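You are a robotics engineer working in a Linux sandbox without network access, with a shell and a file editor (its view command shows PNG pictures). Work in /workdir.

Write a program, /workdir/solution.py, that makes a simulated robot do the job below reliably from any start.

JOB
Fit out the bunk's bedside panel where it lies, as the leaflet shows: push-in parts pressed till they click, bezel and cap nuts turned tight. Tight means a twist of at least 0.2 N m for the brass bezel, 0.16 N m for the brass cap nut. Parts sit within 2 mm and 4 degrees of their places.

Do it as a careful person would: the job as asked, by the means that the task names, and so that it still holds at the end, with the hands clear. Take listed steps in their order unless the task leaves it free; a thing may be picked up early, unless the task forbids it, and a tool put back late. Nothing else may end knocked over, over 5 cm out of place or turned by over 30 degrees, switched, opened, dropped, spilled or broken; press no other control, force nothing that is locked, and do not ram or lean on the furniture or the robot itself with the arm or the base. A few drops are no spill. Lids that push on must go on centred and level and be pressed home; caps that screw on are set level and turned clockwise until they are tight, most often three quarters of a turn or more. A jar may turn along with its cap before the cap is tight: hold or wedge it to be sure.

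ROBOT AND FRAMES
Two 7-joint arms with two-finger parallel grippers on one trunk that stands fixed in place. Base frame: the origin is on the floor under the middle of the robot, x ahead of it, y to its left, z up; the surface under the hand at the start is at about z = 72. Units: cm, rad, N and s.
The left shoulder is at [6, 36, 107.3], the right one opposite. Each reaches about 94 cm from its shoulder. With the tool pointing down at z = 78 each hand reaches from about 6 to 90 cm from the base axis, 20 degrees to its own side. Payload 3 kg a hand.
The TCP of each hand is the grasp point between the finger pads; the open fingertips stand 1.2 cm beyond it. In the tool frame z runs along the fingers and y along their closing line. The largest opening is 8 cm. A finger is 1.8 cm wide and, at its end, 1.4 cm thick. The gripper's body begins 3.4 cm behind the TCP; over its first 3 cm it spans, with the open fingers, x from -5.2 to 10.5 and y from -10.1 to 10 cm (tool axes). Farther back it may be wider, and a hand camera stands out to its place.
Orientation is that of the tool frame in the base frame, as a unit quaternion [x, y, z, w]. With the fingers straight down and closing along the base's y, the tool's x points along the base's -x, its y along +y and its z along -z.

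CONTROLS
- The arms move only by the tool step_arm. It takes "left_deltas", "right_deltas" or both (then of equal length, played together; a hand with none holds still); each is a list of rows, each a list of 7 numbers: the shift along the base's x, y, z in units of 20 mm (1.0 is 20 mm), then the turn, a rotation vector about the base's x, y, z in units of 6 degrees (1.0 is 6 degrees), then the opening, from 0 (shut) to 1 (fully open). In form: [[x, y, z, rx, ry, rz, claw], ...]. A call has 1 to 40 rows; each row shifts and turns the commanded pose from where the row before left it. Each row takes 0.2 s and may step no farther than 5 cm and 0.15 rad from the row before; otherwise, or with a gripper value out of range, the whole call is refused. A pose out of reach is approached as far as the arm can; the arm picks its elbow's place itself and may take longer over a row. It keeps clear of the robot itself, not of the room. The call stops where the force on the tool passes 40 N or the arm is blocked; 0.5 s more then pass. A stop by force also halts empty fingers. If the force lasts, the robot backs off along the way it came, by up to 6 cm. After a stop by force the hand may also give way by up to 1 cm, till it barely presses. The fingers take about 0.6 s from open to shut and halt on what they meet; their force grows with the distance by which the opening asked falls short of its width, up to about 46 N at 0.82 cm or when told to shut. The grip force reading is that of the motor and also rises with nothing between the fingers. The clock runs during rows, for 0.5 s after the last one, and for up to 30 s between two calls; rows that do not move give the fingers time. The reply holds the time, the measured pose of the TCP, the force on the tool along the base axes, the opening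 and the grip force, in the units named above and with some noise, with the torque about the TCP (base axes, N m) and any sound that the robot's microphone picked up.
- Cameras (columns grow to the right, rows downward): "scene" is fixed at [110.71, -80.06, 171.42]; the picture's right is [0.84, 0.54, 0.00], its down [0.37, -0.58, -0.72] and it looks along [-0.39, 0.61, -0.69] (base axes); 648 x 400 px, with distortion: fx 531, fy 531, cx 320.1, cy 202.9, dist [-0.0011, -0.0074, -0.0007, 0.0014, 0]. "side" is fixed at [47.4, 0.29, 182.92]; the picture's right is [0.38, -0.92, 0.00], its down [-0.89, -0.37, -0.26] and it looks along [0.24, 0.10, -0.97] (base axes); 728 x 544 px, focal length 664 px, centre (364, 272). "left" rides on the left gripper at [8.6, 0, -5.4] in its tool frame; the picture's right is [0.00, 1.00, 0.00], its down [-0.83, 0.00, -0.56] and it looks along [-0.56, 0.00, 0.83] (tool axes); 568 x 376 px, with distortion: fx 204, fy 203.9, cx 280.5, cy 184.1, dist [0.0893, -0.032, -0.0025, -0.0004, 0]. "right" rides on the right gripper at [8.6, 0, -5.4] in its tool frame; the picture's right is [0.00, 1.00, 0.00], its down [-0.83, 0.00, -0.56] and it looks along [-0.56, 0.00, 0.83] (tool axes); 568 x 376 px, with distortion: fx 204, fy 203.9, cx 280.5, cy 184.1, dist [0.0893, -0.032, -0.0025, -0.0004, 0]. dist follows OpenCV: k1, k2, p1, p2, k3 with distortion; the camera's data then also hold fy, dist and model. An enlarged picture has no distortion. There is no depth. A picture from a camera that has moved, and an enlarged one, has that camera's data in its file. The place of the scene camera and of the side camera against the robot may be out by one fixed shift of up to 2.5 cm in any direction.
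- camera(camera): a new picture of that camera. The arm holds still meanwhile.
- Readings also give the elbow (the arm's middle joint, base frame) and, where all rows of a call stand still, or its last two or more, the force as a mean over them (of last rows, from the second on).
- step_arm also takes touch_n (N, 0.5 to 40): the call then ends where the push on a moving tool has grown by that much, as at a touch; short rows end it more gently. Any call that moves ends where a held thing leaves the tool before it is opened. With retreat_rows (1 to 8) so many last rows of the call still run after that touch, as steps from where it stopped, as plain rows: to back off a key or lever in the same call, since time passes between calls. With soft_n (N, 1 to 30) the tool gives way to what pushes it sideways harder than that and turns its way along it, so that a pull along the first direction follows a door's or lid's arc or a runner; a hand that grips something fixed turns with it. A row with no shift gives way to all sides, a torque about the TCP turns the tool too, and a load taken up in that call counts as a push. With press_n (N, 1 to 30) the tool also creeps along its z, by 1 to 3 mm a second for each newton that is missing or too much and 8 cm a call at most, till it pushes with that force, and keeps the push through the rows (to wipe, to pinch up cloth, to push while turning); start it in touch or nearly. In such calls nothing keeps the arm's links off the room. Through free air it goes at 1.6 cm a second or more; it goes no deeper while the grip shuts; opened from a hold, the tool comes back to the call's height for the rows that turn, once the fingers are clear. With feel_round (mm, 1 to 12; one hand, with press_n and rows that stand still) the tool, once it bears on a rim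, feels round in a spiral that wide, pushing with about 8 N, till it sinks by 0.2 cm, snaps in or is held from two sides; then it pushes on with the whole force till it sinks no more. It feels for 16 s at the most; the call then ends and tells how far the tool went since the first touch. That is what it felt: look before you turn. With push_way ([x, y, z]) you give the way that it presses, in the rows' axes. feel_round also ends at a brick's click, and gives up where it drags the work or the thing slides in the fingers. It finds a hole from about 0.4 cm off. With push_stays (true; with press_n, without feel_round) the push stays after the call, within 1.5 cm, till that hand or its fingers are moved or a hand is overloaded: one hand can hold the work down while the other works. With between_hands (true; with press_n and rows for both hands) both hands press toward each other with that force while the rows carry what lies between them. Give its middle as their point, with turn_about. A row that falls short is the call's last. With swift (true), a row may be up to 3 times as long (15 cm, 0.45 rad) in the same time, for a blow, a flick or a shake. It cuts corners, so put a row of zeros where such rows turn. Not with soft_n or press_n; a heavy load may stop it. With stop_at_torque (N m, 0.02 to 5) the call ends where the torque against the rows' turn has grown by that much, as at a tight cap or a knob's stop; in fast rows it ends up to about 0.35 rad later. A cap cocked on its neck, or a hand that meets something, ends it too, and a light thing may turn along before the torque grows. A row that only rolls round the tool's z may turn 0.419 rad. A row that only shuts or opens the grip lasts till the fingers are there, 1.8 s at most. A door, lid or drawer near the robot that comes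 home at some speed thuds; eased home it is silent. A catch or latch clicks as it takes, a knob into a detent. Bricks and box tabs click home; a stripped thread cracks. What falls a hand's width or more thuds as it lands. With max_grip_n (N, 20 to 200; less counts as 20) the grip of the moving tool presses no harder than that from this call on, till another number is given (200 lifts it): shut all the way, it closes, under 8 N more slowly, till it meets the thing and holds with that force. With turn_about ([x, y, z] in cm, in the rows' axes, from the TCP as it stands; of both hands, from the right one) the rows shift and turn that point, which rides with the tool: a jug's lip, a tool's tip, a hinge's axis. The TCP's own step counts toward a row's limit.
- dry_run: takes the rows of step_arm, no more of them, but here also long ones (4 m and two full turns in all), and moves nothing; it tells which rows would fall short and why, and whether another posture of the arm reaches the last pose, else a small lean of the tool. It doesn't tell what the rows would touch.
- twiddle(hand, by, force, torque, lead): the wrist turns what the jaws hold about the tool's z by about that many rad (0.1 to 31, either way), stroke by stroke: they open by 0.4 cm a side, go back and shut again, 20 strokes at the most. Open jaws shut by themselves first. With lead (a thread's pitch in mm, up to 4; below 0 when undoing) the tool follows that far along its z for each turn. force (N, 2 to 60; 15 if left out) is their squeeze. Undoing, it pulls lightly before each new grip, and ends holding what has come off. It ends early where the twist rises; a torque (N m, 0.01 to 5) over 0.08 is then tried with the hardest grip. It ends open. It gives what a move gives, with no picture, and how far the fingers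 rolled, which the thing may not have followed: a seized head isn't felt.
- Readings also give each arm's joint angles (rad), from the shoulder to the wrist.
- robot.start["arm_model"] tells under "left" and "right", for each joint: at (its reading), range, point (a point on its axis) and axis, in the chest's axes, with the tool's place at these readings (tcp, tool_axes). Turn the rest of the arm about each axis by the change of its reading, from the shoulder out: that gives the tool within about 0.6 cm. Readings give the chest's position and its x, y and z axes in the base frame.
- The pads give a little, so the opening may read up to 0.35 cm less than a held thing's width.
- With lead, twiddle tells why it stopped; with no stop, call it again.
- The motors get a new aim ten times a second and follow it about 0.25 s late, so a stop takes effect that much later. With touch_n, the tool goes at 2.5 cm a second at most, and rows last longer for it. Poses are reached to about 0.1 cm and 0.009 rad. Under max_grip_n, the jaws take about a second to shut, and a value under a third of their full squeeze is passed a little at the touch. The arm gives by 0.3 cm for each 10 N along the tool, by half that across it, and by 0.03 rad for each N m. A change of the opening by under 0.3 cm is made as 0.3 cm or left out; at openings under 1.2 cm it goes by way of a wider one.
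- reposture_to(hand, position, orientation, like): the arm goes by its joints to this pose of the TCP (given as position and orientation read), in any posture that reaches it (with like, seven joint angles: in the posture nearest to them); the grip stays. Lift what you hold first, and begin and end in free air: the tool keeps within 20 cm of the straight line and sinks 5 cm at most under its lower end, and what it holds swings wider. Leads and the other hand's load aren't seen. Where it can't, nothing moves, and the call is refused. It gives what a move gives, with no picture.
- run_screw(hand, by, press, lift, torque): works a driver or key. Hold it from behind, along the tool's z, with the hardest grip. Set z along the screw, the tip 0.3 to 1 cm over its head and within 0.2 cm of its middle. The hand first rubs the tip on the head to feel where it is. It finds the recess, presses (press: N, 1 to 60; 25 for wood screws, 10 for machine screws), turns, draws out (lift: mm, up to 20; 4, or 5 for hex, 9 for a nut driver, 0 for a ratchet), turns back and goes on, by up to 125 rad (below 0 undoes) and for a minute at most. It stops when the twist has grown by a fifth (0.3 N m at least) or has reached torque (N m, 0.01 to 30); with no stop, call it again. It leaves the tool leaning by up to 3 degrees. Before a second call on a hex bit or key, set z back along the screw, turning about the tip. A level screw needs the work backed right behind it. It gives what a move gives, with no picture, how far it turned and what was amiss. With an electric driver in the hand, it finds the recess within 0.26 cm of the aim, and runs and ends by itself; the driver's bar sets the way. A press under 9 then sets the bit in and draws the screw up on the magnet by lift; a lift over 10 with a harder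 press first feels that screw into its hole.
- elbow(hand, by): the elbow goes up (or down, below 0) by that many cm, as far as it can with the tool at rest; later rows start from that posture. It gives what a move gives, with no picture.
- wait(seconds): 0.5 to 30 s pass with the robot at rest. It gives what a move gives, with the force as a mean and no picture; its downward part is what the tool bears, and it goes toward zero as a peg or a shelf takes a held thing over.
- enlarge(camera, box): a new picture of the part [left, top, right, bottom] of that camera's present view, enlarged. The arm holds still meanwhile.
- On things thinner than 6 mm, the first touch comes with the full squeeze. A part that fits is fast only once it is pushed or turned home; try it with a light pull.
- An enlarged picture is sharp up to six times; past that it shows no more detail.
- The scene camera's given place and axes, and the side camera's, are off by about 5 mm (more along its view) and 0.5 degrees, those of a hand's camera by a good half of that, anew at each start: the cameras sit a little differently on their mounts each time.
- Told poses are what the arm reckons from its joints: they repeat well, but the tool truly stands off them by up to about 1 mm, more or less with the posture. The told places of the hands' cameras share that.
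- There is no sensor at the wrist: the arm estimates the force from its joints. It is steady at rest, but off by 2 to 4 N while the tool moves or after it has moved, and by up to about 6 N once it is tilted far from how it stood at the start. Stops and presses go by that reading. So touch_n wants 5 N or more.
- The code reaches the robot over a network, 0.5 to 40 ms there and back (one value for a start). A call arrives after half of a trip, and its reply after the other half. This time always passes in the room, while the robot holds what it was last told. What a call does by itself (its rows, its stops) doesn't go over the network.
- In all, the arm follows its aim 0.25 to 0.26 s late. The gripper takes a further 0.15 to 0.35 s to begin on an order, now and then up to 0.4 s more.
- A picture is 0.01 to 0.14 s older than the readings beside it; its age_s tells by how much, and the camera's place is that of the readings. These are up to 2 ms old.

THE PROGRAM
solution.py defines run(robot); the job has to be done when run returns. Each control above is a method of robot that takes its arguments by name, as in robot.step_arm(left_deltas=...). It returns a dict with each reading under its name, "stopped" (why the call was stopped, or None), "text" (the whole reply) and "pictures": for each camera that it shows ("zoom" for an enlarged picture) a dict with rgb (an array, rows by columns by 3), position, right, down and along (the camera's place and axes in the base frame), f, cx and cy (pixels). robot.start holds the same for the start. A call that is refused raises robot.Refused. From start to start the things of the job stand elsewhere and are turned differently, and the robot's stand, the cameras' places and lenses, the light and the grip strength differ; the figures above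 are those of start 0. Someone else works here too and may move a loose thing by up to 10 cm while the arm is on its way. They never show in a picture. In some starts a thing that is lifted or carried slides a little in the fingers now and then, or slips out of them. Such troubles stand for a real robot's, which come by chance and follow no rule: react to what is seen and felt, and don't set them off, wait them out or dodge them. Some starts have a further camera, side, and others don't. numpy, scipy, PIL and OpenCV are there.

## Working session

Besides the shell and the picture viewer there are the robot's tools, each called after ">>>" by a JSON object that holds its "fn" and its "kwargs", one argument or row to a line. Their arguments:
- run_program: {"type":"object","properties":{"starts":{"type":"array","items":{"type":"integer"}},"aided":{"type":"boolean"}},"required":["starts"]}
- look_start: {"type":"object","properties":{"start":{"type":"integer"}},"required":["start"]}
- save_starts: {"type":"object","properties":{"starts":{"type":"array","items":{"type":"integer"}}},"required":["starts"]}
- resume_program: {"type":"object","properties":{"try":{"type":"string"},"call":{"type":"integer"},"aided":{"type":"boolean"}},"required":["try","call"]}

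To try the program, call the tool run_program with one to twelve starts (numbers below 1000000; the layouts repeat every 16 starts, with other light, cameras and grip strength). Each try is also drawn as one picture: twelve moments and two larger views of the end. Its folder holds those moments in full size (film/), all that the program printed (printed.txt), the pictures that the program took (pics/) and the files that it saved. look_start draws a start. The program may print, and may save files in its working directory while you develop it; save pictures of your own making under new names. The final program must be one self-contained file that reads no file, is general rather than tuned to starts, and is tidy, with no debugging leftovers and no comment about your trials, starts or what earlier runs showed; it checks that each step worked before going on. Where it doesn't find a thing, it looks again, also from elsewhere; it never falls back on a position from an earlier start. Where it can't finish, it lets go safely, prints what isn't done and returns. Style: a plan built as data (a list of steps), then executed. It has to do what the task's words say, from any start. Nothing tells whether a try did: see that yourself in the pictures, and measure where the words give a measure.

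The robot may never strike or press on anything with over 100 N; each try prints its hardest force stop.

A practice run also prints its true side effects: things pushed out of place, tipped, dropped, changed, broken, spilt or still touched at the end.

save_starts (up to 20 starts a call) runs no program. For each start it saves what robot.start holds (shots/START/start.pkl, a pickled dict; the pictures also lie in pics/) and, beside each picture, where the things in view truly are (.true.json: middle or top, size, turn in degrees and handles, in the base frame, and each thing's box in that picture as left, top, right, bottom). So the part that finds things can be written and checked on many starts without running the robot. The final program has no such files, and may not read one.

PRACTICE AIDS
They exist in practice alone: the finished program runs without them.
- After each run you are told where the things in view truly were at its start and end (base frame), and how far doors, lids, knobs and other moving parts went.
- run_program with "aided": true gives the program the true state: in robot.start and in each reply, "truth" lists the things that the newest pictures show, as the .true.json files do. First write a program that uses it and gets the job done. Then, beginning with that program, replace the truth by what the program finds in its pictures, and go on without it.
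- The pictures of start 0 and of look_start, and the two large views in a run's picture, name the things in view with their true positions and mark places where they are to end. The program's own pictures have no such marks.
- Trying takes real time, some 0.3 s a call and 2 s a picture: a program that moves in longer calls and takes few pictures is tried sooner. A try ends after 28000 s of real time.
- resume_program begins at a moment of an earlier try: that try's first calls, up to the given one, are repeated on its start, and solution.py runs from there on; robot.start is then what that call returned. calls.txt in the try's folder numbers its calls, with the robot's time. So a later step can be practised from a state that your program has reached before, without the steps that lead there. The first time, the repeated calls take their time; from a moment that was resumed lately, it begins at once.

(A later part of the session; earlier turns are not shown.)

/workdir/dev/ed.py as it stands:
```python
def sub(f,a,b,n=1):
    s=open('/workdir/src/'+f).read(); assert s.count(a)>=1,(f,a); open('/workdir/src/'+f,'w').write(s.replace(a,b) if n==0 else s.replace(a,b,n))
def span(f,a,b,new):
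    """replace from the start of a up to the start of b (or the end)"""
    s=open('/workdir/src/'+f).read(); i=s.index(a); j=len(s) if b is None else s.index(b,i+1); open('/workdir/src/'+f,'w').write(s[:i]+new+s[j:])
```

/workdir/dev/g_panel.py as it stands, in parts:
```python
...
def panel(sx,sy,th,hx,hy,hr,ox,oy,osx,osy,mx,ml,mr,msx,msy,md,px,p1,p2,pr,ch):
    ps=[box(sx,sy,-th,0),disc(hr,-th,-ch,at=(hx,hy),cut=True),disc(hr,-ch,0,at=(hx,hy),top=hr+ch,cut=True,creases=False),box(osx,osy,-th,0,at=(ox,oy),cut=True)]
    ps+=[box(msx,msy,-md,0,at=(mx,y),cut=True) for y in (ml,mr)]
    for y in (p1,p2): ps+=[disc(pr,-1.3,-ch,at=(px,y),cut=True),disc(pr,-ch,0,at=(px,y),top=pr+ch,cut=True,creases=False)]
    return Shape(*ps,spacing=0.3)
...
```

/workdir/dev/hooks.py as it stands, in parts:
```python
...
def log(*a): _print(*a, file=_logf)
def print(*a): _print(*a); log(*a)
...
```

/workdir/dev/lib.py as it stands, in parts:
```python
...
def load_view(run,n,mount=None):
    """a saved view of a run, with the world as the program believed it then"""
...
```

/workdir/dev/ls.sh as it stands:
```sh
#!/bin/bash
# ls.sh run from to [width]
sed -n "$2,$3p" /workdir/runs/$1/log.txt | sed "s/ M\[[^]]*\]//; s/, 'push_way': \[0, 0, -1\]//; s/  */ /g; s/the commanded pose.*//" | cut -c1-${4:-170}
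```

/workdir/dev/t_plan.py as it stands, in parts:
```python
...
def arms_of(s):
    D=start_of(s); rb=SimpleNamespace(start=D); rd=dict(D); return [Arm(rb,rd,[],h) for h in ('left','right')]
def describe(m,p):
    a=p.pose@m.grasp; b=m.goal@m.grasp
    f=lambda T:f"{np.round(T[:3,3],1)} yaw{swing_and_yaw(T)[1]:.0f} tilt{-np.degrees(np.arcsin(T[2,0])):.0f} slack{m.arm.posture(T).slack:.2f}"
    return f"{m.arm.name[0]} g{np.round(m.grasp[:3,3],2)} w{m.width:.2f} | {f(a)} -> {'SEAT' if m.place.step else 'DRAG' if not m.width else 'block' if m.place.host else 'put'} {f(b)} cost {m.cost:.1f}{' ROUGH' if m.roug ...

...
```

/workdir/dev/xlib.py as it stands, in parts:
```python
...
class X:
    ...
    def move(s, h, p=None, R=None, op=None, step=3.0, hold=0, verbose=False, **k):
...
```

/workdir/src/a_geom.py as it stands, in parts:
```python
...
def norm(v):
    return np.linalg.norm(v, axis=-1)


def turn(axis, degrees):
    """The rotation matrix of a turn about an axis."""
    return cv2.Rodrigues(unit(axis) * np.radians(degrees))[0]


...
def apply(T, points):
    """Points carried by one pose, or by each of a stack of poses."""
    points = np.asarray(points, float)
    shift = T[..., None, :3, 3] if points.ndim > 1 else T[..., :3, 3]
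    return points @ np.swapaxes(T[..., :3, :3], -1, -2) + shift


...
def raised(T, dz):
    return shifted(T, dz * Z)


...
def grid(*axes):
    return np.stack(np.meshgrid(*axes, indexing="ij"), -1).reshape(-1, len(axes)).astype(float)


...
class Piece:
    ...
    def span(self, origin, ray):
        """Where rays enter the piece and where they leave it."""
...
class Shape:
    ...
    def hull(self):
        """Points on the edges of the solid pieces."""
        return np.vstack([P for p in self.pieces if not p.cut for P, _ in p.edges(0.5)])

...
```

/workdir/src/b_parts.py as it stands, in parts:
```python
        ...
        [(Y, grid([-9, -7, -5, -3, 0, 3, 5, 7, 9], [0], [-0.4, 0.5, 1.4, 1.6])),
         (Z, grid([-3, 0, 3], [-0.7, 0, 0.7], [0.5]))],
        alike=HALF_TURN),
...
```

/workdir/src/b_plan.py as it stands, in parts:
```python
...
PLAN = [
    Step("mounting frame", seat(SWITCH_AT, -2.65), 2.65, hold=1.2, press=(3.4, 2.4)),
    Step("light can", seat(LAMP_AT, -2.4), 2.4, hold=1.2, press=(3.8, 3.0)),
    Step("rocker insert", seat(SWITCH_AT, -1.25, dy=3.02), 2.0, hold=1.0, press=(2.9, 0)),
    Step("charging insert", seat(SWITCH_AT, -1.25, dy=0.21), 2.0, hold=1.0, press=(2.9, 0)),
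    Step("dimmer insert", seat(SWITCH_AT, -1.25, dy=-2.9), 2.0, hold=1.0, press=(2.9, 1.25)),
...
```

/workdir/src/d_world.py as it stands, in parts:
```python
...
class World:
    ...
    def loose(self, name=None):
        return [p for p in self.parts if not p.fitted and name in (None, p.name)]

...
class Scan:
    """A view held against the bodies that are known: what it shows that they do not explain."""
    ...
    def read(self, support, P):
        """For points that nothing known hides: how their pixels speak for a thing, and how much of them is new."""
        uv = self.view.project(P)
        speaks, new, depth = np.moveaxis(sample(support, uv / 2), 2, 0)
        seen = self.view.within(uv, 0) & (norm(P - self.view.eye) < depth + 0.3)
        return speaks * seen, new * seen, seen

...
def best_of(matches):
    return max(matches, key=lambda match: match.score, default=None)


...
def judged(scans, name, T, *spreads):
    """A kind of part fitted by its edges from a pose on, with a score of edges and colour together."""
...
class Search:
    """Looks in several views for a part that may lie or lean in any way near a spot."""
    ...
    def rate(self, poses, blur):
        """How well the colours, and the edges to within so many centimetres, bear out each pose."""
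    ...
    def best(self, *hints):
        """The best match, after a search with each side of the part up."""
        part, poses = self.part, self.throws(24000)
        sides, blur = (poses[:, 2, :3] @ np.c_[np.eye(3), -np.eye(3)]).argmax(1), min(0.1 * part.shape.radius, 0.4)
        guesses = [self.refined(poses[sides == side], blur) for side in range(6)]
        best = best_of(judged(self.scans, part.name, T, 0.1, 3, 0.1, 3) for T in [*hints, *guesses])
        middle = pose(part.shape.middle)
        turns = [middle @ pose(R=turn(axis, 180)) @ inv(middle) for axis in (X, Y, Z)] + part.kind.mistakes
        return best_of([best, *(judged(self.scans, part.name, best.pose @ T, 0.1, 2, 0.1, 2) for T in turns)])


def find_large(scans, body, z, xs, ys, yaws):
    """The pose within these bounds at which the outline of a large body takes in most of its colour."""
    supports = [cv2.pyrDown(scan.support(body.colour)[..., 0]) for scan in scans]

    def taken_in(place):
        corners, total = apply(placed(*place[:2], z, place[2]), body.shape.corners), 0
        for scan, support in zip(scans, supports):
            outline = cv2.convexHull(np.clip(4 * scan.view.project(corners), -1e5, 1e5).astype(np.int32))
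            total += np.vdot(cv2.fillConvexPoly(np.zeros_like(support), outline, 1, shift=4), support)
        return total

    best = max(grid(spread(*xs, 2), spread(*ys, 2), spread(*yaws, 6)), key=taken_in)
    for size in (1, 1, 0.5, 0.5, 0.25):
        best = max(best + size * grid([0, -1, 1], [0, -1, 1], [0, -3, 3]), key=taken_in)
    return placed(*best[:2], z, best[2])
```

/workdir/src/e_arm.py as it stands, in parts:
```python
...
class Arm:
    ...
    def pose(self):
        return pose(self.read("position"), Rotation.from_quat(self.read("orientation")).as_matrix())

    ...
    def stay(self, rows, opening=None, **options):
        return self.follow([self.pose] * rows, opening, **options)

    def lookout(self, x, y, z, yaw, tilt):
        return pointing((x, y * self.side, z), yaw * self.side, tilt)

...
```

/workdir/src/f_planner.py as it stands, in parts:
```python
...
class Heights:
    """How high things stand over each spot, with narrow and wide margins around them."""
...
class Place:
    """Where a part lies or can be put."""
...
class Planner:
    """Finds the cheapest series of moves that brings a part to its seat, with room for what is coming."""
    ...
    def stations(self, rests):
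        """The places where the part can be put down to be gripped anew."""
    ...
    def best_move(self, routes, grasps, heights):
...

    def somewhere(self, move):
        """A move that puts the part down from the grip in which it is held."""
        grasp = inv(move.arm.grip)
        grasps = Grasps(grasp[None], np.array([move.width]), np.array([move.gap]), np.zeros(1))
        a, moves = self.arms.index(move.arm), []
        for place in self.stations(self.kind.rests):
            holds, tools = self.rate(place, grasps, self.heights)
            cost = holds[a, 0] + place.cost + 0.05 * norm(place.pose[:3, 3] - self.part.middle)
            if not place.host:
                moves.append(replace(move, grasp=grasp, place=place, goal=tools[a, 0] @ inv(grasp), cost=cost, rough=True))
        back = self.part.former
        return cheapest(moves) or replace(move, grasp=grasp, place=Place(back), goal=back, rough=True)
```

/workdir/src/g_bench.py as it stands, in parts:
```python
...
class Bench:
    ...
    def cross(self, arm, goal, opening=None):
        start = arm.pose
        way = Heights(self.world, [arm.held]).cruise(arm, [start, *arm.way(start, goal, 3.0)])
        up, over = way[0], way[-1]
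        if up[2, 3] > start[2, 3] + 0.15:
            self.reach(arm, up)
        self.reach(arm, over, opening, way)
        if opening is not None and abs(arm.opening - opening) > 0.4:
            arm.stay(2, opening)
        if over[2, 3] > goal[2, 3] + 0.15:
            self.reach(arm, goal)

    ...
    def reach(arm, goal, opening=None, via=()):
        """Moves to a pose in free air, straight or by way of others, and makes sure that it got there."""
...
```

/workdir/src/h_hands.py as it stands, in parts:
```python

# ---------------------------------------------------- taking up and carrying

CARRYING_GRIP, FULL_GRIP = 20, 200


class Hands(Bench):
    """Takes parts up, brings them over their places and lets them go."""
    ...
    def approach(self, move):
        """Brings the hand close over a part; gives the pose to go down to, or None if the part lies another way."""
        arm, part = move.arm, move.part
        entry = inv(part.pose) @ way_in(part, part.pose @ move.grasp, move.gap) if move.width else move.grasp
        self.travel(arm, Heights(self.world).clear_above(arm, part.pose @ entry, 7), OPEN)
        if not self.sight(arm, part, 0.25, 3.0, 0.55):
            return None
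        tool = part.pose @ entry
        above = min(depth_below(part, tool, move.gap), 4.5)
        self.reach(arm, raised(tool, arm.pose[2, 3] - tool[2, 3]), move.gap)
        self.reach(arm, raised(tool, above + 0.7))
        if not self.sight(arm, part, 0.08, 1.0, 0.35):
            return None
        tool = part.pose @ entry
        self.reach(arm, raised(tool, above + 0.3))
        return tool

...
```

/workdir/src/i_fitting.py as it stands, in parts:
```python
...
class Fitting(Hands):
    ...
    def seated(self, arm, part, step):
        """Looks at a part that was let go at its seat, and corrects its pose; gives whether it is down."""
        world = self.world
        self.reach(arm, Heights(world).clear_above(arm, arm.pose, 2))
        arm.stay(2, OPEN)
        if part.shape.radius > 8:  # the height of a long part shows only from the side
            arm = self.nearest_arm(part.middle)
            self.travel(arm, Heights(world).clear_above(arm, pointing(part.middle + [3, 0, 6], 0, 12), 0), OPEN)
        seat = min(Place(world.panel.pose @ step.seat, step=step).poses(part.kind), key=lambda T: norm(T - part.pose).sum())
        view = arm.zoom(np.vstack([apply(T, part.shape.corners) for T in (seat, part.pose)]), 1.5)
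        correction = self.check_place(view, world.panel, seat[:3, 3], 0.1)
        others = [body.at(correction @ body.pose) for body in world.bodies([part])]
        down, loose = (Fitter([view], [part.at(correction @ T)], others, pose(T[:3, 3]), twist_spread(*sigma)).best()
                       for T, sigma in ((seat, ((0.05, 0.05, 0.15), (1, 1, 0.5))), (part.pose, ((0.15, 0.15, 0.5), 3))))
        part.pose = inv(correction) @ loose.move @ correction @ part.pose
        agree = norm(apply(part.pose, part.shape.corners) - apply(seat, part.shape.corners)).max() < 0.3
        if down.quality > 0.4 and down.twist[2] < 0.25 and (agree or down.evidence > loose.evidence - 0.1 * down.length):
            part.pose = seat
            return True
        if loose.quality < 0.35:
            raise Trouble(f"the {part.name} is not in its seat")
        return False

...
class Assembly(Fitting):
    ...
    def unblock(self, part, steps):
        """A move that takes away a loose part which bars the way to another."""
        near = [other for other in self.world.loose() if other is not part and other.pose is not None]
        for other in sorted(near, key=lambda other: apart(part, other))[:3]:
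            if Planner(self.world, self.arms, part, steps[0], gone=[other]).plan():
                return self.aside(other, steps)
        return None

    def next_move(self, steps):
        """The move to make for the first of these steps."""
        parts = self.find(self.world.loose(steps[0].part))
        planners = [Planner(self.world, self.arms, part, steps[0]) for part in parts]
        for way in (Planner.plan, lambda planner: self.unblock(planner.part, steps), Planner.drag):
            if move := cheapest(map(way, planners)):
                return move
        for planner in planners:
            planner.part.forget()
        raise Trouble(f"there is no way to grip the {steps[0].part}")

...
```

View /tmp/a.png

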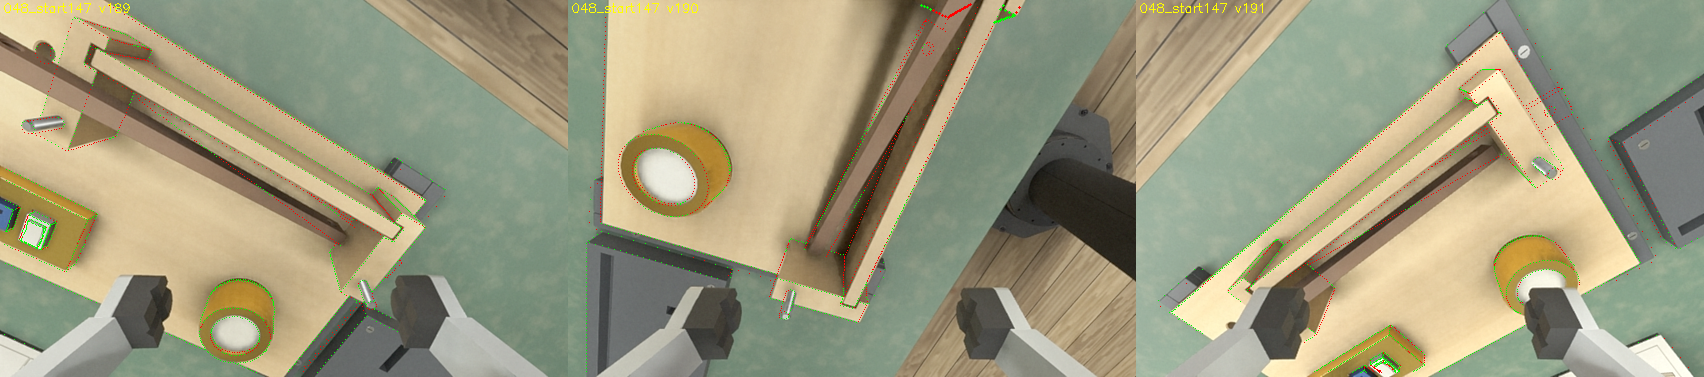

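```bash
cd /workdir; grep -nE "TROUBLE|^MOVE|SLID|LOCATE|DROPPED|TRUE|PRESS|at 40 N" runs/048_start148/log.txt | sed 's/  */ /g; s/views\[[^]]*\] spot\[[^]]*\]//; s/ M\[.*stopped/ stopped/' | cut -c1-140 | grep -vE "MOVE.*SEAT.* cost [45]\.[0-9]$" | sed -n 8,62p
```

```text
330:MOVE charging insert r g[0.9 0. 1.8] w2.00 | [62.9 -9.85 77.08] y90.0 t30.0 r-0.0 -> put [ 63.41 -10.36 76.98] y-60.0 t-60.0 r0.0 cost 1
413:MOVE dimmer insert r g[0.9 0. 2.3] w2.36 | [ 60.57 -36.08 74.12] y106.7 t30.0 r-0.0 -> put [ 63.41 -10.36 77.48] y-60.0 t-60.0 r0.0 cost
433:DROPPED dimmer insert at [ 62.45 -14.85 80.18]
434: TRUE dimmer insert [63.1, -21.7, 73.3] yaw88.0 tilt85 z[72.0, 74.7] 
435:TROUBLE in carry : the dimmer insert slipped out of the fingers
455:LOCATE dimmer insert  -> [ 63.04 -21.75 73.56] up[ 1. -0. 0.09] x179 z-2 score19.8 cover0.44 q0.88 9.8s
456:MOVE dimmer insert r g[0.45 0. 1.8 ] w2.36 | [ 62.85 -21.74 74. ] y177.7 t24.6 r-0.1 -> put [63.18 -9.97 76.98] y-60.0 t-60.0 r0.0 cost 
532:MOVE lamp module l g[0. 0. 3.1] w4.00 | [54.66 24.74 75.16] y-30.0 t-0.1 r-0.0 -> SEAT [76.97 16.91 77.88] y180.0 t-0.0 r-0.0 cost 6.8
549:DROPPED lamp module at [74.54 17.85 80.83]
550: TRUE lamp module [73.9, 18.5, 77.4] yaw84.0 tilt42 z[74.5, 80.3] 
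551:TROUBLE in enter : the lamp module slipped out of the fingers
584:LOCATE lamp module  -> [73.89 18.38 77.65] up[-0.4 0.53 0.75] x-156 z144 score46.7 cover0.59 q0.91 7.6s
585:MOVE lamp module l g[-0.3 0.52 2. ] w4.00 | [73.89 18.28 78.48] y-41.5 t-3.6 r4.6 -> put [62.97 15.02 77.18] y90.0 t-45.0 r-0.0 cost 12.
609:MOVE lamp module l g[0. 0. 3.1] w4.00 | [63.04 14.43 78.28] y180.0 t-0.0 r-0.0 -> SEAT [76.97 16.91 77.88] y180.0 t-0.0 r-0.0 cost 6.1
654:MOVE switch cover r g[-0. 0. 1.55] w5.20 | [ 70.55 -21.42 73.56] y-177.5 t-0.0 r-0.0 -> SEAT [77.46 -2.59 76.73] y90.0 t0.0 r-0.0 cost 6
699:MOVE opal lens l g[0. 0. 1.55] w4.60 | [65.02 32.34 73.56] y60.0 t-0.0 r-0.0 -> SEAT [76.97 16.91 78.33] y180.0 t-0.0 r-0.0 cost 6.5
741:MOVE dimmer knob r g[ 0. -0. 1.7] w2.20 | [ 71.62 -29.59 73.73] y120.0 t-0.1 r-0.0 -> SEAT [77.46 -5.49 78.58] y180.0 t-0.0 r-0.0 cost 5
830:MOVE left ledge bracket l g[-0. -0. 4.5] w6.50 | [75.88 43.32 78.43] y-90.2 t-0.0 r0.0 -> SEAT [65.22 21.42 79.68] y-90.0 t-0.0 r0.0 cos
846:DROPPED left ledge bracket at [66.39 23.86 82.9 ]
847: TRUE left ledge bracket [57.0, 40.2, 75.2] yaw40.0 tilt90 z[72.0, 78.5] 
848:TROUBLE in enter : the left ledge bracket slipped out of the fingers
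868:LOCATE left ledge bracket  -> [57.05 40.03 75.41] up[ 0. -1. -0.01] x40 z130 score43.5 cover0.77 q0.77 9.0s
869:MOVE left ledge bracket l g[ 0. -0.4 4.5] w1.80 | [55.96 41.33 75.79] y-50.2 t30.4 r0.2 -> put [62.77 14.07 81.08] y-120.0 t-60.0 r0.0 c
892:MOVE left ledge bracket l g[ 0. -0. 4.5] w6.50 | [62.92 14.4 81.08] y-30.0 t0.0 r0.0 -> SEAT [65.22 21.42 79.68] y-90.0 t-0.0 r0.0 cost 
938:MOVE right ledge bracket l g[0. 0. 4.5] w6.50 | [75.85 33.32 78.43] y-90.2 t-0.0 r0.0 -> SEAT [65.21 1.42 79.68] y-90.0 t-0.0 r0.0 cost 
954:DROPPED right ledge bracket at [72.33 22.72 87.76]
955: TRUE right ledge bracket [79.2, 22.8, 78.3] yaw-93.0 tilt90 z[75.1, 81.6] 
956:TROUBLE in enter : the right ledge bracket slipped out of the fingers
981:LOCATE right ledge bracket  -> [79.04 22.64 78.51] up[-0. -1. -0.01] x-93 z-3 score38.6 cover0.56 q0.77 8.6s
982:MOVE right ledge bracket l g[-0. -0.4 4.5] w1.80 | [80.74 22.55 78.9 ] y-3.1 t-0.4 r0.1 -> put [62.12 12.95 78.83] y-120.0 t-0.0 r0.0 co
1027:SLID right ledge bracket [-0.71 -0.03 2.23] [-0.29 -4.3 -0.21]
1034:MOVE right ledge bracket l g[ 0. -0.4 3.8] w1.80 | [62.48 13.59 78.83] y-120.0 t-60.0 r0.0 -> put [62.97 14.82 80.38] y-90.0 t30.0 r0.0
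1058:MOVE right ledge bracket l g[0. 0. 4.5] w6.50 | [63.01 14.45 81.08] y180.0 t-0.0 r-0.0 -> SEAT [65.21 1.42 79.68] y-90.0 t-0.0 r0.0 cos
1072:TROUBLE in carry : the right ledge bracket slipped out of the fingers
1096:LOCATE right ledge bracket  -> [62.3 16.4 79.41] up[ 0. -0.01 1. ] x-165 z-63 score32.6 cover0.43 q0.82 8.7s
1097:MOVE right ledge bracket l g[ 0. -0.4 4.5] w1.80 | [62.2 16.77 81.12] y-74.6 t-0.5 r-0.1 -> SEAT [64.81 1.42 79.68] y-0.0 t0.0 r0.0 cos
1156:DROPPED ledge board at [76.56 29.28 83.75]
1157: TRUE ledge board [76.7, 29.9, 77.1] yaw-90.0 tilt5 z[73.8, 80.5] 
1158:TROUBLE in enter : the ledge board slipped out of the fingers
1175:LOCATE ledge board  -> [76.61 29.62 77.44] up[0.08 0.01 1. ] x-90 z100 score69.8 cover0.62 q0.85 8.3s
1192:DROPPED ledge board at [64.91 13.72 87.56]
1193: TRUE ledge board [65.0, 12.7, 80.3] yaw-89.0 tilt17 z[75.1, 85.5] 
1194:TROUBLE in enter : the ledge board slipped out of the fingers
1215:LOCATE ledge board  -> [66.79 8.75 77.28] up[-0.1 -0.96 0.26] x97 z-175 score47.4 cover0.39 q0.30 7.7s
1234:LOCATE ledge board  -> [70.69 21.89 75.15] up[0. 0.99 0.16] x-0 z-90 score15.4 cover0.03 q0.72 7.4s
1236:TROUBLE in next_move : there is no way to grip the ledge board
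1242:MOVE ledge board l g[0. 1.15 2.5 ] w5.00 | [67.25 10.22 76.83] y89.8 t-30.0 r-0.2 -> put [58.98 45. 81.68] y-150.0 t60.0 r0.0 cost 23.4
1246:TROUBLE in sight : the ledge board is not where it was
1274:LOCATE ledge board  -> [67.25 9.5 79.37] up[-0.3 0.74 0.6 ] x-89 z-166 score39.6 cover0.34 q0.46 7.7s
1276:TROUBLE in next_move : there is no way to grip the ledge board
1290:LOCATE ledge board  -> [66.3 12.79 79.18] up[-0.31 0.34 0.89] x-90 z-141 score45.2 cover0.46 q0.68 7.6s
1291:MOVE ledge board l g[-2.5 0. 2.5] w1.00 | [66.29 15.17 79.95] y-93.1 t-17.8 r19.8 -> SEAT [63.22 13.92 77.68] y-90.0 t-0.0 r0.0 cost 8.
1302: #800 1595s l step4 {'max_grip_n': 20} -> [65.98 14.96 80.2 ] y-92.0 t-17.7 r19.9 w1.55 F[-2.3 3.1 4.4] stopped in row 1 (left hand): t
1303:TROUBLE in carry : the ledge board was not gripped
1333:LOCATE ledge board  -> [67.29 11.61 80.34] up[-0.29 -0.24 -0.93] x-88 z51 score38.2 cover0.45 q0.62 7.9s
```

```bash
cd /workdir; grep -nE "DROPPED|TRUE|^MOVE left" runs/048_start140/log.txt | grep -i "left" | cut -c1-150; dev/ls.sh 048_start140 789 832 150 | grep -vE "zoom|fit \['panel"
```

```text
745:MOVE left ledge bracket l g[0.  0.  4.5] w6.50 | [75.85 33.5  78.31] y-90.2 t-0.0 r0.0 -> SEAT [65.25 11.49 79.56] y-90.0 t-0.0 r-0.0 cost 4.7
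761:DROPPED left ledge bracket at [65.15 11.57 82.16]
762:   TRUE left ledge bracket [65.7, 11.3, 78.7] yaw-90.0 tilt9 z[74.1, 83.4] 
789:MOVE left ledge bracket l g[ 0.  -0.4  4.5] w1.80 | [65.47 11.24 80.26] y0.2 t-8.0 r3.2 -> SEAT [64.85 11.49 79.56] y0.0 t-0.0 r0.0 cost 5.3
859:MOVE left ledge bracket l g[ 0.  -0.4  4.5] w1.80 | [65.39 11.43 80.4 ] y-1.0 t-17.5 r-0.1 -> SEAT [64.85 11.49 79.56] y0.0 t-0.0 r0.0 cost 5.0
947:MOVE left ledge bracket l g[ 0.  -0.4  4.5] w1.80 | [65.72 11.37 80.36] y0.3 t-15.6 r-0.1 -> SEAT [64.85 11.49 79.56] y0.0 t-0.0 r0.0 cost 5.0
MOVE left ledge bracket l g[ 0. -0.4 4.5] w1.80 | [65.47 11.24 80.26] y0.2 t-8.0 r3.2 -> SEAT [64.85 11.49 79.56] y0.0 t-0.0 r0.0 cost 5.3
 #463 955s l step9 -> [65.49 11.27 87.24] y-0.0 t-8.4 r3.2 w8.01 F[0.8 0.5 0.5] 
 fit ['left ledge bracket'] views[121] shift[ 0.07 0. -0.02] turn[-0. -0.05 -0.05] q0.83 len1041 
 #465 957s l step2 -> [65.53 11.2 87.25] y0.1 t-7.8 r3.1 w6.51 F[ 0.2 0.8 -0.4] 
 #466 958s l step2 -> [65.53 11.27 84.66] y0.1 t-7.9 r3.0 w4.02 F[-1. -0.2 0.2] 
 fit ['left ledge bracket'] views[122] shift[ 0.03 -0. -0.02] turn[ 0. 0.01 -0.06] q0.89 len1099 
 #468 960s l step2 -> [65.56 11.22 84.08] y-0.0 t-8.3 r3.3 w2.70 F[ 1.8 -0.9 0.4] 
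 #469 962s l step6 {'touch_n': 10} -> [65.58 11.2 80.28] y-0.0 t-8.1 r3.3 w2.70 F[-0.2 -0.9 2.3] 
 #470 964s l step4 {'max_grip_n': 20} -> [65.56 11.23 80.28] y0.1 t-7.8 r3.1 w1.80 F[-1. 0.3 1.9] 
 #471 966s l step6 {'touch_n': 7} -> [65.57 11.22 81.63] y0.1 t-7.9 r3.0 w1.80 F[ 0.9 -0.7 -1.4] 
 #472 966s l step2 -> [65.56 11.22 84.16] y0.1 t-7.8 r3.2 w1.80 F[-1.7 -0.5 -0.4] 
 #473 968s l step4 -> [64.89 11.46 83.89] y0.1 t0.0 r0.2 w1.80 F[ 0. 0.1 -0.5] 
 fit ['left ledge bracket'] views[123] shift[-0.02 -0.02 0.03] turn[-0.1 0.18 -0.01] q0.87 len804 
 fit ['left ledge bracket'] views[123] shift[-0.03 -0.02 0.04] turn[-0.13 0.24 -0.02] q0.87 len803 
 #475 970s l step2 -> [64.65 11.58 81.6 ] y0.1 t0.3 r-0.2 w1.80 F[ 1.5 -0.4 0.4] 
 fit ['left ledge bracket'] views[124] shift[-0.01 0.01 -0. ] turn[-0.09 0.04 0.02] q0.92 len859 
 fit ['left ledge bracket'] views[124] shift[-0.01 0.01 0. ] turn[-0.1 0.04 0.02] q0.92 len859 
 #477 971s l step2 -> [64.62 11.5 81.32] y0.1 t0.3 r-0.2 w1.80 F[-0.6 -0.4 1. ] 
 #478 972s l step6 {'touch_n': 8} -> [64.68 11.51 80.76] y-0.2 t0.0 r-0.3 w1.80 F[-0.8 0.8 0. ] stopped in row 5 (left hand): TOUCH; 
 #479 975s l step8 {'press_n': 8, 'soft_n': 3} -> [64.77 11.48 80.74] y-0.1 t-0.5 r0.2 w1.80 F[ 0.9 -0.2 7. ] 
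 #480 991s l step4 {'press_n': 10, 'feel_round': 3} -> [64.83 11.43 80.22] y0.6 t-0.2 r0.5 w1.80 F[2.7 0.5 6.6] the left tool went since the first tou
 entered [-6.77 14.98 0.56] tilt0.8 room True home [64.62 11.52 79.65] y-0.0 t0.2 r-0.2
 #481 992s l step2 {'max_grip_n': 200} -> [64.85 11.45 80.21] y0.6 t-0.5 r0.3 w1.80 F[ 3.5 -0.5 6.1] 
 #482 995s l step9 {'press_n': 20, 'soft_n': 6} -> [65.02 11.44 80.16] y0.0 t-1.9 r0.1 w1.80 F[ 2.2 0.2 18.7] 
 #483 999s l step21 {'press_n': 25, 'soft_n': 6} -> [64.81 11.44 80.21] y-0.0 t0.8 r0.0 w1.80 F[ 4.4 -0.8 22.8] 
 #484 1004s l step21 {'press_n': 30, 'soft_n': 6} -> [65.46 11.43 79.89] y-0.2 t-0.2 r-0.1 w1.80 F[ 7.8 -0.2 26.4] 
 #485 1006s l step7 -> [65.47 11.42 79.88] y-0.3 t-0.0 r0.0 w1.80 F[ 1.8 2.1 35.9] 
 #486 1008s l step6 {'press_n': 3, 'soft_n': 3} -> [65.15 11.45 79.97] y-0.3 t-0.9 r0.3 w1.80 F[ 1.3 -1.1 4.3] 
 let go at [-6.51 14.99 0.3 ] tilt1.3
 #487 1009s l step3 -> [65.06 11.52 79.79] y-0.3 t-0.9 r0.3 w2.79 F[0.4 0.8 1.2] 
 #488 1010s l step3 -> [65.05 11.5 84.82] y-0.3 t-0.9 r0.3 w2.79 F[0. 1.4 1.7] 
 #489 1011s l step2 -> [65.05 11.52 86.82] y-0.3 t-0.9 r0.3 w2.79 F[0.3 1.2 0.1] 
 #490 1012s l step2 -> [65.04 11.52 86.82] y-0.3 t-0.9 r0.3 w8.01 F[0.4 1.1 0.1] 
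 fit ['left ledge bracket'] views[125] shift[0.01 0.01 0.11] turn[-0.3 0.54 -0.16] q0.45 len916 
 fit ['left ledge bracket'] views[125] shift[-0.01 0.11 0.2 ] turn[0.11 0.91 0.24] q0.47 len929 
 seated True [-6.75 15. 0. ] tilt0.0 []
```

```bash
cd /workdir/dev; cat > /tmp/e2.py <<'E'
from ed import *
sub('e_arm.py', """    def lookout(self, x, y, z, yaw, tilt):""", """    def open_to(self, opening):
        \"\"\"Sets the empty fingers, which are slow while their force is limited, and waits until they are there.\"\"\"
        for _ in range(3):
            if abs(self.opening - opening) > 0.3:
                self.stay(2, opening, max_grip_n=FULL_GRIP)

    def lookout(self, x, y, z, yaw, tilt):""")
sub('h_hands.py', """CARRYING_GRIP, FULL_GRIP = 20, 200


""", "")
sub('h_hands.py', "# ---------------------------------------------------- taking up and carrying\n\nclass", "# ---------------------------------------------------- taking up and carrying\n\nclass")
sub('g_bench.py', """        if opening is not None and abs(arm.opening - opening) > 0.4:
            arm.stay(2, opening)
""", """        if opening is not None:
            arm.open_to(opening)
""")
sub('h_hands.py', """        self.reach(arm, raised(tool, arm.pose[2, 3] - tool[2, 3]), move.gap)
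""", """        self.reach(arm, raised(tool, arm.pose[2, 3] - tool[2, 3]), move.gap)
        arm.open_to(move.gap)
""")
sub('f_planner.py', """    def somewhere(self, move):""", """    def fetch(self):
        \"\"\"A move that takes the part out into the open, where there is room to drag or topple it, or None.\"\"\"
        places = [place for place in self.stations(self.kind.rests)
                  if place.pose[2, 3] < self.world.panel.pose[2, 3] and not place.host]
        return self.best_move([(place.cost, place) for place in places], self.grasps, self.heights)

    def somewhere(self, move):""")
sub('i_fitting.py', "lambda planner: self.unblock(planner.part, steps), Planner.drag):", "lambda planner: self.unblock(planner.part, steps), Planner.drag, Planner.fetch):")
sub('b_parts.py', "(Z, grid([-3, 0, 3], [-0.7, 0, 0.7], [0.5]))],", "(Z, grid([-9, -6, -3, 0, 3, 6, 9], [-0.7, 0, 0.7], [0.5]))],")
E
PYTHONPATH=. python /tmp/e2.py; sed -n 1,30p ../src/e_arm.py; head -12 ../src/h_hands.py; cat t_case.py | head -40
```

```text
# ----------------------------------------------------------------- the arms

DOWN = np.diag([-1.0, 1.0, -1.0])
UPPER_ARM, FOREARM, FOREARM_BEND, WRIST_OFFSET, HAND_LENGTH = 32.66, 39.28, 0.212, 8.8, 20.7
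ROLL_MIDDLE, ROLL_RANGE = -0.785, 2.862
OPEN = 8.0


class Trouble(Exception):
    """Something did not go as it was meant to."""


class Slip(Trouble):
    """The held part has left the fingers."""


class DeadEnd(Trouble):
    """A trouble that no further attempt will mend."""


def pointing(p, yaw, tilt=0.0):
    """A pose with the fingers down; a tilt above zero lowers the camera's side."""
    return pose(p, turn(Z, yaw) @ turn(Y, -tilt) @ DOWN)


def lean_of(tools):
    return angle_between(tools[..., :3, 2], -Z)



# ---------------------------------------------------- taking up and carrying

class Hands(Bench):
    """Takes parts up, brings them over their places and lets them go."""

    def sight(self, arm, part, shift, degrees, least):
        """Corrects the pose of a lying part from close by, and makes sure that it lies the way it was thought to."""
        view = arm.zoom(apply(part.pose, part.shape.corners), 2 * shift + 0.4)
        others = self.world.bodies([part])
        fit = settle_lying([view], part, others, shift, degrees)
from t_plan import *
import pickle
def state_world(path):
    d=pickle.load(open(path,'rb')); w=World(); w.table_z=d['table_z']
    for k,T in d['fixtures'].items(): getattr(w,k).pose=T
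    for p,(T,f) in zip(w.parts,d['parts']): p.pose,p.step=T,(min([s for s in PLAN if s.part==p.name],key=lambda s:norm((w.panel.pose@s.seat-T)[:3,3])) if f else None)
    return w
def upto(w,n):
    for p,st in list(zip(w.parts,PLAN))[:n]: p.pose=w.panel.pose@st.seat; p.step=st
    return w
def chain(w,arms,p,st):
    for i in range(5):
        t=time.time(); m=Planner(w,arms,p,st).plan()
        if m is None: print('  NO PLAN',p.name,p.middle,f'{time.time()-t:.1f}s'); return False
        print(' ',p.name[-12:].ljust(12),describe(m,p),f'roll{np.degrees(np.arcsin((p.pose@m.grasp)[2,1])):.0f} {time.time()-t:.1f}s'); p.pose=m.goal
        if m.place.step: return True
def topview(w,out,box=(45,105,-65,65),extra=()):
    H=Heights(w); a=cells_of(np.array([box[0],box[2],0.])); b=cells_of(np.array([box[1],box[3],0.]))
    im=cv2.applyColorMap(np.clip((H.exact[a[0]:b[0],a[1]:b[1]]-w.table_z)*25,0,255).astype(np.uint8),cv2.COLORMAP_TURBO)[::-1,::-1,::-1]
    return np.ascontiguousarray(im)
if __name__=='__main__':
    w=state_world('../runs/023_start1/s17.state'); chain(w,arms_of(1),w.loose('peg')[0],PLAN[17]); ims=[topview(state_world('../runs/023_start1/s17.state'),0)]
    w=state_world('../runs/023_start9/s7.state'); ims.append(topview(w,0)); chain(w,arms_of(9),w.loose('opal lens')[0],PLAN[7])
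    w=upto(true_world(10),13); ims.append(topview(w,0)); chain(w,arms_of(10),w.parts[13],PLAN[13])
    for s in (13,15):
        w=upto(true_world(s),6); ims.append(topview(w,0)); chain(w,arms_of(s),w.parts[6],PLAN[6])
    sheet([cv2.resize(i,None,fx=.65,fy=.65) for i in ims],'/tmp/a.png',2)
```

```bash
cd /workdir/dev; PYTHONPATH=. python - <<'E'
from ed import *
sub('e_arm.py', "OPEN = 8.0\n", "OPEN, CARRYING_GRIP, FULL_GRIP = 8.0, 20, 200\n")
E
cat > t_bar.py <<'E'
from t_case import *
v,w=load_view('048_start147',192); p=w.loose('book bar')[0]
m=Search([Scan(*load_view('048_start147',n)[:1],w,[p]) for n in (189,190,191)],p,np.array([65.5,-0.6,75.6]),Heights(w,[p])).best(); p.pose=m.pose
arms=arms_of(3)
for i in range(4):
    for way in (Planner.plan,Planner.drag,Planner.fetch):
        t=time.time(); mv=way(Planner(w,arms,p,PLAN[13])); print(way.__name__, mv and describe(mv,p), f'{time.time()-t:.1f}s')
        if mv: break
    if not mv or not mv.width: break
    p.pose=mv.goal; print('   up',p.pose[2,:3])
E
python t_bar.py
```

```text
plan None 3.5s
drag None 0.0s
fetch None 0.2s
```

```bash
cd /workdir/dev; cat > t_loc5.py <<'E'
from lib import *
import re
# board and bracket LOCATEs: does a wider second fit do better?
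for run in sys.argv[1:]:
    rows=re.findall(r"LOCATE (ledge board) views(\[.*?\]) spot\[(.*?)\] -> (.*) \S+s",open(f'/workdir/runs/{run}/log.txt').read())
    for name,ns,spot,old in rows[:5]:
        vs=[load_view(run,n) for n in eval(ns)]; w=vs[-1][1]; spot=np.array(spot.split(),float)
        p=w.loose(name)[0]; p.pose=None; scans=[Scan(v,w) for v,_ in vs]
        m=Search(scans,p,spot,Heights(w)).best(); out=[m]
        for sp in ((0.6,3,0.6,4),(1.2,4,1.2,8)): out.append(judged(scans,name,max(out,key=lambda m:m.score).pose,*sp))
        print(run[2:],ns,' | '.join(f"{np.round(apply(m.pose,p.shape.middle),1)}{np.round(abs(m.pose[2,:3]),1)} s{m.score:.0f} c{m.cover:.2f} q{m.quality:.2f}" for m in out),flush=True)
E
(python t_loc5.py 048_start148 048_start140 > /tmp/o1 &  python t_loc5.py 048_start146 044_start129 > /tmp/o2; wait); cat /tmp/o1 /tmp/o2 | sed 's/  */ /g'
```

```text
8_start148 [182, 183, 184] [76.6 27.2 77.8][0.1 0. 1. ] s31 c0.09 q0.76 | [76.6 29.3 77.6][0.1 0. 1. ] s40 c0.12 q0.83 | [76.6 29.4 77.5][0.1 0. 1. ] s42 c0.13 q0.85
8_start148 [191, 192, 193] [65.7 12.4 80.6][0.3 0.3 0.9] s41 c0.44 q0.62 | [65.7 12.3 80.6][0.3 0.3 0.9] s41 c0.44 q0.63 | [65.7 12.4 80.6][0.3 0.3 0.9] s41 c0.45 q0.62
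8_start148 [200, 201, 202] [70.7 21.9 75.2][0. 1. 0.2] s15 c0.03 q0.72 | [70.7 21.9 75.1][0. 1. 0.1] s15 c0.03 q0.72 | [70.7 21.9 74.9][0. 1. 0.1] s18 c0.03 q0.73
8_start148 [214, 215, 216] [67. 8.8 79.3][0.2 0.7 0.7] s37 c0.35 q0.45 | [66.9 9.1 79.8][0.2 0.7 0.7] s39 c0.35 q0.45 | [66.9 9.3 79.7][0.2 0.7 0.7] s41 c0.37 q0.47
8_start148 [220, 221, 222] [65.7 12.6 79.7][0.3 0.5 0.8] s48 c0.41 q0.53 | [65.7 12.7 79.7][0.3 0.5 0.8] s48 c0.41 q0.53 | [66.3 13.3 79.3][0.3 0.4 0.9] s42 c0.47 q0.63
8_start140 [154, 155, 156] [65.9 2.8 80.6][0.3 0.3 0.9] s36 c0.37 q0.68 | [66.5 3.4 79.2][0.3 0.4 0.9] s39 c0.39 q0.67 | [66.3 3.5 79.1][0.3 0.3 0.9] s37 c0.36 q0.75
8_start140 [160, 161, 162] [66.1 2.3 79.5][0.4 0.3 0.9] s31 c0.33 q0.58 | [65.8 2.3 80.2][0.3 0.3 0.9] s31 c0.29 q0.64 | [65.8 2.7 80.2][0.3 0.3 0.9] s35 c0.29 q0.69
8_start146 [153, 154, 155] [65.7 12. 78.2][0.1 0.6 0.8] s47 c0.46 q0.36 | [65.3 11.3 79.8][0.2 0.5 0.8] s41 c0.40 q0.45 | [66.2 13.5 79. ][0.1 0.3 1. ] s37 c0.53 q0.51
8_start146 [158, 159, 160] [64.9 12.6 80.2][0.3 0. 1. ] s54 c0.42 q0.76 | [64.9 12.6 80.2][0.3 0. 1. ] s54 c0.42 q0.77 | [64.9 12.6 80.2][0.3 0. 1. ] s54 c0.42 q0.77
8_start146 [165, 166, 167] [69.9 12.8 75.5][0. 1. 0.1] s60 c0.21 q0.85 | [69.9 12.7 75.4][0. 1. 0.1] s56 c0.20 q0.94 | [69.9 12.7 75.4][0. 1. 0.] s56 c0.20 q0.94
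4_start129 [150, 151, 152] [65. 21.1 78.1][0.3 1. 0. ] s34 c0.07 q0.69 | [64.9 20.2 78.3][0.3 1. 0. ] s41 c0.06 q0.80 | [64.9 20.2 78.3][0.3 1. 0. ] s42 c0.06 q0.81
4_start129 [156, 157, 158] [68.4 20. 77.6][0.1 0.3 0.9] s21 c0.33 q0.42 | [68.6 19.6 76.9][0.3 0.3 0.9] s23 c0.28 q0.53 | [68.7 20.3 76.7][0.3 0.3 0.9] s24 c0.29 q0.53
4_start129 [159, 160, 161] [65.4 23.9 77.2][0.3 1. 0. ] s28 c0.06 q0.71 | [65.3 23.5 77.3][0.3 1. 0. ] s29 c0.06 q0.71 | [65.1 21.3 77.7][0.3 0.9 0.1] s30 c0.05 q0.76
4_start129 [167, 168, 169] [64.9 19.9 79.3][0.1 1. 0.1] s23 c0.05 q0.64 | [64.9 20. 78.3][0.3 1. 0. ] s34 c0.02 q0.88 | [64.9 20.1 78.3][0.3 1. 0. ] s34 c0.02 q0.89
4_start129 [172, 173, 174] [68.3 19.8 78.3][0. 0.4 0.9] s17 c0.30 q0.37 | [68.3 19.7 78.2][0.1 0.4 0.9] s15 c0.26 q0.38 | [68.3 19.7 78.3][0.1 0.4 0.9] s15 c0.27 q0.37
```

```bash
cd /workdir/dev; PYTHONPATH=. python - <<'E'
from ed import *
span('d_world.py', "        middle = pose(part.shape.middle)\n        turns =", "\n\ndef find_large", """        top = part.shape.hull[apply(best.pose, part.shape.hull)[:, 2].argmax()]
        turns = [turned_about(part.shape.middle, axis, 180) for axis in (X, Y, Z)] + part.kind.mistakes
        turns += [turned_about(top, X, angle) for angle in (-34, -17, 17, 34) if part.shape.long]
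        best = best_of([best, *(judged(self.scans, part.name, best.pose @ T, 0.1, 2, 0.1, 2) for T in turns)])
        for slack in np.multiply(part.shape.radius, (0.12, 0.06)):
            best = best_of([best, judged(self.scans, part.name, best.pose, slack, 4, slack, 5)])
        return best
""")
sub('i_fitting.py', "if part.shape.radius > 8:  #", "if part.shape.long:  #")
E
sed -n '/^def pose/,/^def spread/p' ../src/a_geom.py | grep -A3 "^def " | head -70; sed -n '/^class Shape/,/def distance/p' ../src/a_geom.py; sed -n '/^class Kind/,/^KINDS/p' ../src/b_parts.py | head -60
```

```text
def pose(p=(0, 0, 0), R=np.eye(3)):
    T = np.eye(4)
    T[:3, :3], T[:3, 3] = R, p
    return T
--
def placed(x=0.0, y=0.0, z=0.0, yaw=0.0):
    return pose((x, y, z), turn(Z, yaw))


def inv(T):
    return pose(-T[:3, :3].T @ T[:3, 3], T[:3, :3].T)


def apply(T, points):
    """Points carried by one pose, or by each of a stack of poses."""
    points = np.asarray(points, float)
    shift = T[..., None, :3, 3] if points.ndim > 1 else T[..., :3, 3]
--
def shifted(T, d):
    return pose(T[:3, 3] + d, T[:3, :3])


def raised(T, dz):
    return shifted(T, dz * Z)


def motion(twist):
    """The pose made of a shift and a rotation vector, or a stack of them."""
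    twist = np.asarray(twist, float)
    T = np.zeros(twist.shape[:-1] + (4, 4))
--
def angle_between(a, b):
    return np.degrees(np.arccos(np.clip((unit(a) * unit(b)).sum(-1), -1, 1)))


def heading(v):
    return np.degrees(np.arctan2(v[..., 1], v[..., 0]))


def wrapped(degrees):
    return (degrees + 180) % 360 - 180


def grid(*axes):
    return np.stack(np.meshgrid(*axes, indexing="ij"), -1).reshape(-1, len(axes)).astype(float)


def spread(low, high, step):
class Shape:
    """A rigid thing made of pieces that are added or cut away in their order."""

    def __init__(self, *pieces, spacing=0.2):
        self.pieces, self.spacing = pieces, spacing
        self.corners = np.vstack([p.corners(z) for p in pieces if not p.cut for z in (p.z0, p.z1)])
        self.low, self.high = self.corners.min(0), self.corners.max(0)
        self.middle = (self.low + self.high) / 2
        self.radius = norm(self.high - self.low) / 2

    @cached_property
    def creases(self):
        """Points on the shape's sharp edges, with their tangents."""
        edges = [e for p in self.pieces if p.creases for e in p.edges(self.spacing)]
        P, D = (np.vstack(part) for part in zip(*edges))
        u = unit(np.cross(D, [0.31, 0.53, 0.79]))
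        t = np.linspace(0, 2 * np.pi, 36, endpoint=False)[:, None, None]
        filled = (self.distance(P + 0.02 * (np.cos(t) * u + np.sin(t) * np.cross(D, u))) < 0).mean(0)
        first = np.zeros(len(P), bool)
        first[np.unique(np.round(P, 3) + 0.0, axis=0, return_index=True)[1]] = True
        keep = first & (abs(filled - 0.5) > 0.1) & (abs(filled - 0.5) < 0.45)
        return P[keep], D[keep]

    @cached_property
    def hull(self):
        """Points on the edges of the solid pieces."""
        return np.vstack([P for p in self.pieces if not p.cut for P, _ in p.edges(0.5)])

    def distance(self, P):
class Kind:
    """What a part looks like, how it can lie and how it can be held."""
    shape: Shape
    colour: str
    ups: list           # the directions of its own that can point up when it lies; the usual one first
    pinches: list       # (closing line, points for the TCP), with the widest opening where that is limited
    round: bool = False
    alike: list = field(default_factory=list)     # turns after which it fits just as well
    mistakes: list = field(default_factory=list)  # motions after which it only looks nearly the same

    @cached_property
    def rests(self):
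        """Its poses on a surface at height 0, with its middle over the origin."""
        rests = []
        for up in unit(self.ups):
            R = turn(np.cross(up, Z) if abs(up[2]) < 1 else X, angle_between(up, Z))
            x, y, _ = R @ self.shape.middle
            rests.append(pose((-x, -y, -(self.shape.hull @ up).min()), R))
        return rests


def turned(shape, colour, heights, ups, offsets=(0, 0.6), end_offsets=(0, 0.4, 0.8)):
    pinches = [(Y, grid(offsets, [0], heights)), (Z, grid(end_offsets, [0], [shape.middle[2]]))]
    return Kind(shape, colour, ups, pinches, round=True)


def boxy(shape, colour, ups, mistakes=()):
    offsets = np.array([-0.9, -0.45, 0, 0.45, 0.9])
    heights = [1.45, 1.8, 2.3, 2.8, 3.3]
    pinches = [(Y, grid(offsets, [0], heights)), (X, grid([0], offsets, heights)),
               (Z, grid(offsets, offsets, [shape.middle[2]]))]
    return Kind(shape, colour, ups, pinches, mistakes=mistakes)


def bracket(side):
    shape = Shape(box(1.0, 3.6, -1.4, -1.25, foot=0.12), box(1.0, 3.6, -1.25, 0), box(1.8, 6.5, 0, 5),
                  box(0.7, 1.09, 0, 5, (0.55 * side, -2), cut=True), disc(0.3, 5, 7, (0, 2)))
    pinches = [(X, grid([0], [-0.4, 0.4], [2.5, 3.8, 4.5])), (Y, grid([-0.85, 0, 0.85], [0], [2.5, 3.8, 4.5]))]
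    return Kind(shape, "wood", [Z, X, -X, Y, -Y], pinches)


def holed(top, *pieces, depth, room):
    holes = [box(a + room, b + room, top - depth, top, (x, 0), cut=True) for x, a, b in POCKETS]
    return Shape(*pieces, *holes)


def flipped(z):
    return pose(2 * z * Z, turn(X, 180))


HALF_TURN = [placed(yaw=180)]
KINDS = {
```

```bash
cd /workdir/dev; PYTHONPATH=. python - <<'E'
from ed import *
sub('a_geom.py', "def motion(twist):", """def turned_about(point, axis, degrees):
    return pose(point, turn(axis, degrees)) @ pose(-point)


def motion(twist):""")
sub('a_geom.py', "        self.radius = norm(self.high - self.low) / 2\n", "        self.radius = norm(self.high - self.low) / 2\n        self.long = self.radius > 8\n")
E
sed -i 's/for sp in ((0.6,3,0.6,4),(1.2,4,1.2,8)): out/for sp in (): out/' t_loc5.py
(python t_loc5.py 048_start148 048_start140 > /tmp/o1 &  python t_loc5.py 048_start146 044_start129 > /tmp/o2; wait); cat /tmp/o1 /tmp/o2 | sed 's/  */ /g'; cat > t_bar2.py <<'E'
from t_case import *
v,w=load_view('048_start147',192); p=w.loose('book bar')[0]
m=Search([Scan(*load_view('048_start147',n)[:1],w,[p]) for n in (189,190,191)],p,np.array([65.5,-0.6,75.6]),Heights(w,[p])).best(); p.pose=m.pose
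print(p.middle,p.pose[:3,:3]); arms=arms_of(3); P=Planner(w,arms,p,PLAN[13])
c,t=P.rate(Place(p.pose),P.grasps,P.heights); print('pick costs',np.sort(c.min(0))[:5], [(P.grasps.tools[g,:3,3],P.grasps.widths[g]) for g in np.argsort(c.min(0))[:3]])
print(len(P.stations(p.kind.rests)),[ (round(pl.pose[2,3],1), pl.pose[2,:3]) for pl in P.stations(p.kind.rests)][::12])
E
python t_bar2.py
```

```text
8_start148 [182, 183, 184] [76.6 29.4 77.5][0.1 0. 1. ] s42 c0.13 q0.85
8_start148 [191, 192, 193] [64.9 12.3 80.6][0.3 0. 1. ] s48 c0.38 q0.72
8_start148 [200, 201, 202] [70.7 21.9 74.9][0. 1. 0.1] s18 c0.03 q0.73
8_start148 [214, 215, 216] [67.2 9.7 79.3][0.3 0.7 0.6] s42 c0.36 q0.49
8_start148 [220, 221, 222] [65.7 12.7 79.7][0.3 0.5 0.8] s48 c0.42 q0.53
8_start140 [154, 155, 156] [65.1 2.9 80.5][0.3 0. 1. ] s39 c0.30 q0.71
8_start140 [160, 161, 162] [65.8 2.2 80.1][0.3 0.3 0.9] s36 c0.29 q0.69
8_start146 [153, 154, 155] [65.7 12. 78.2][0.1 0.6 0.8] s47 c0.46 q0.36
8_start146 [158, 159, 160] [64.9 12.6 80.2][0.3 0. 1. ] s54 c0.42 q0.77
8_start146 [165, 166, 167] [69.9 12.8 75.5][0. 1. 0.1] s60 c0.21 q0.85
4_start129 [150, 151, 152] [64.9 20.2 78.3][0.3 1. 0. ] s41 c0.06 q0.80
4_start129 [156, 157, 158] [68.5 19.6 76.9][0.3 0.3 0.9] s23 c0.33 q0.51
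4_start129 [159, 160, 161] [65.1 21.6 77.6][0.3 0.9 0.1] s31 c0.05 q0.77
4_start129 [167, 168, 169] [64.9 20.1 78.3][0.3 1. 0. ] s33 c0.02 q0.87
4_start129 [172, 173, 174] [68.3 19.8 78.3][0. 0.4 0.9] s17 c0.30 q0.37
[65.581 -5.27  79.009] [[ 0.084  0.015 -0.996]
 [ 0.958 -0.278  0.076]
 [-0.275 -0.961 -0.037]]
pick costs [1.166 1.276   inf   inf   inf] [(array([-9. , -0.7,  0.5]), np.float64(0.9997999999999294)), (array([-9. , -0.7,  0.5]), np.float64(0.9997999999999294)), (array([9. , 0. , 0.5]), np.float64(0.9997999999999294))]
40 [(np.float64(75.1), array([-0., -0.,  1.])), (np.float64(72.0), array([-0., -0.,  1.])), (np.float64(72.9), array([0., 1., 0.])), (np.float64(72.9), array([-0.,  1., -0.]))]
```

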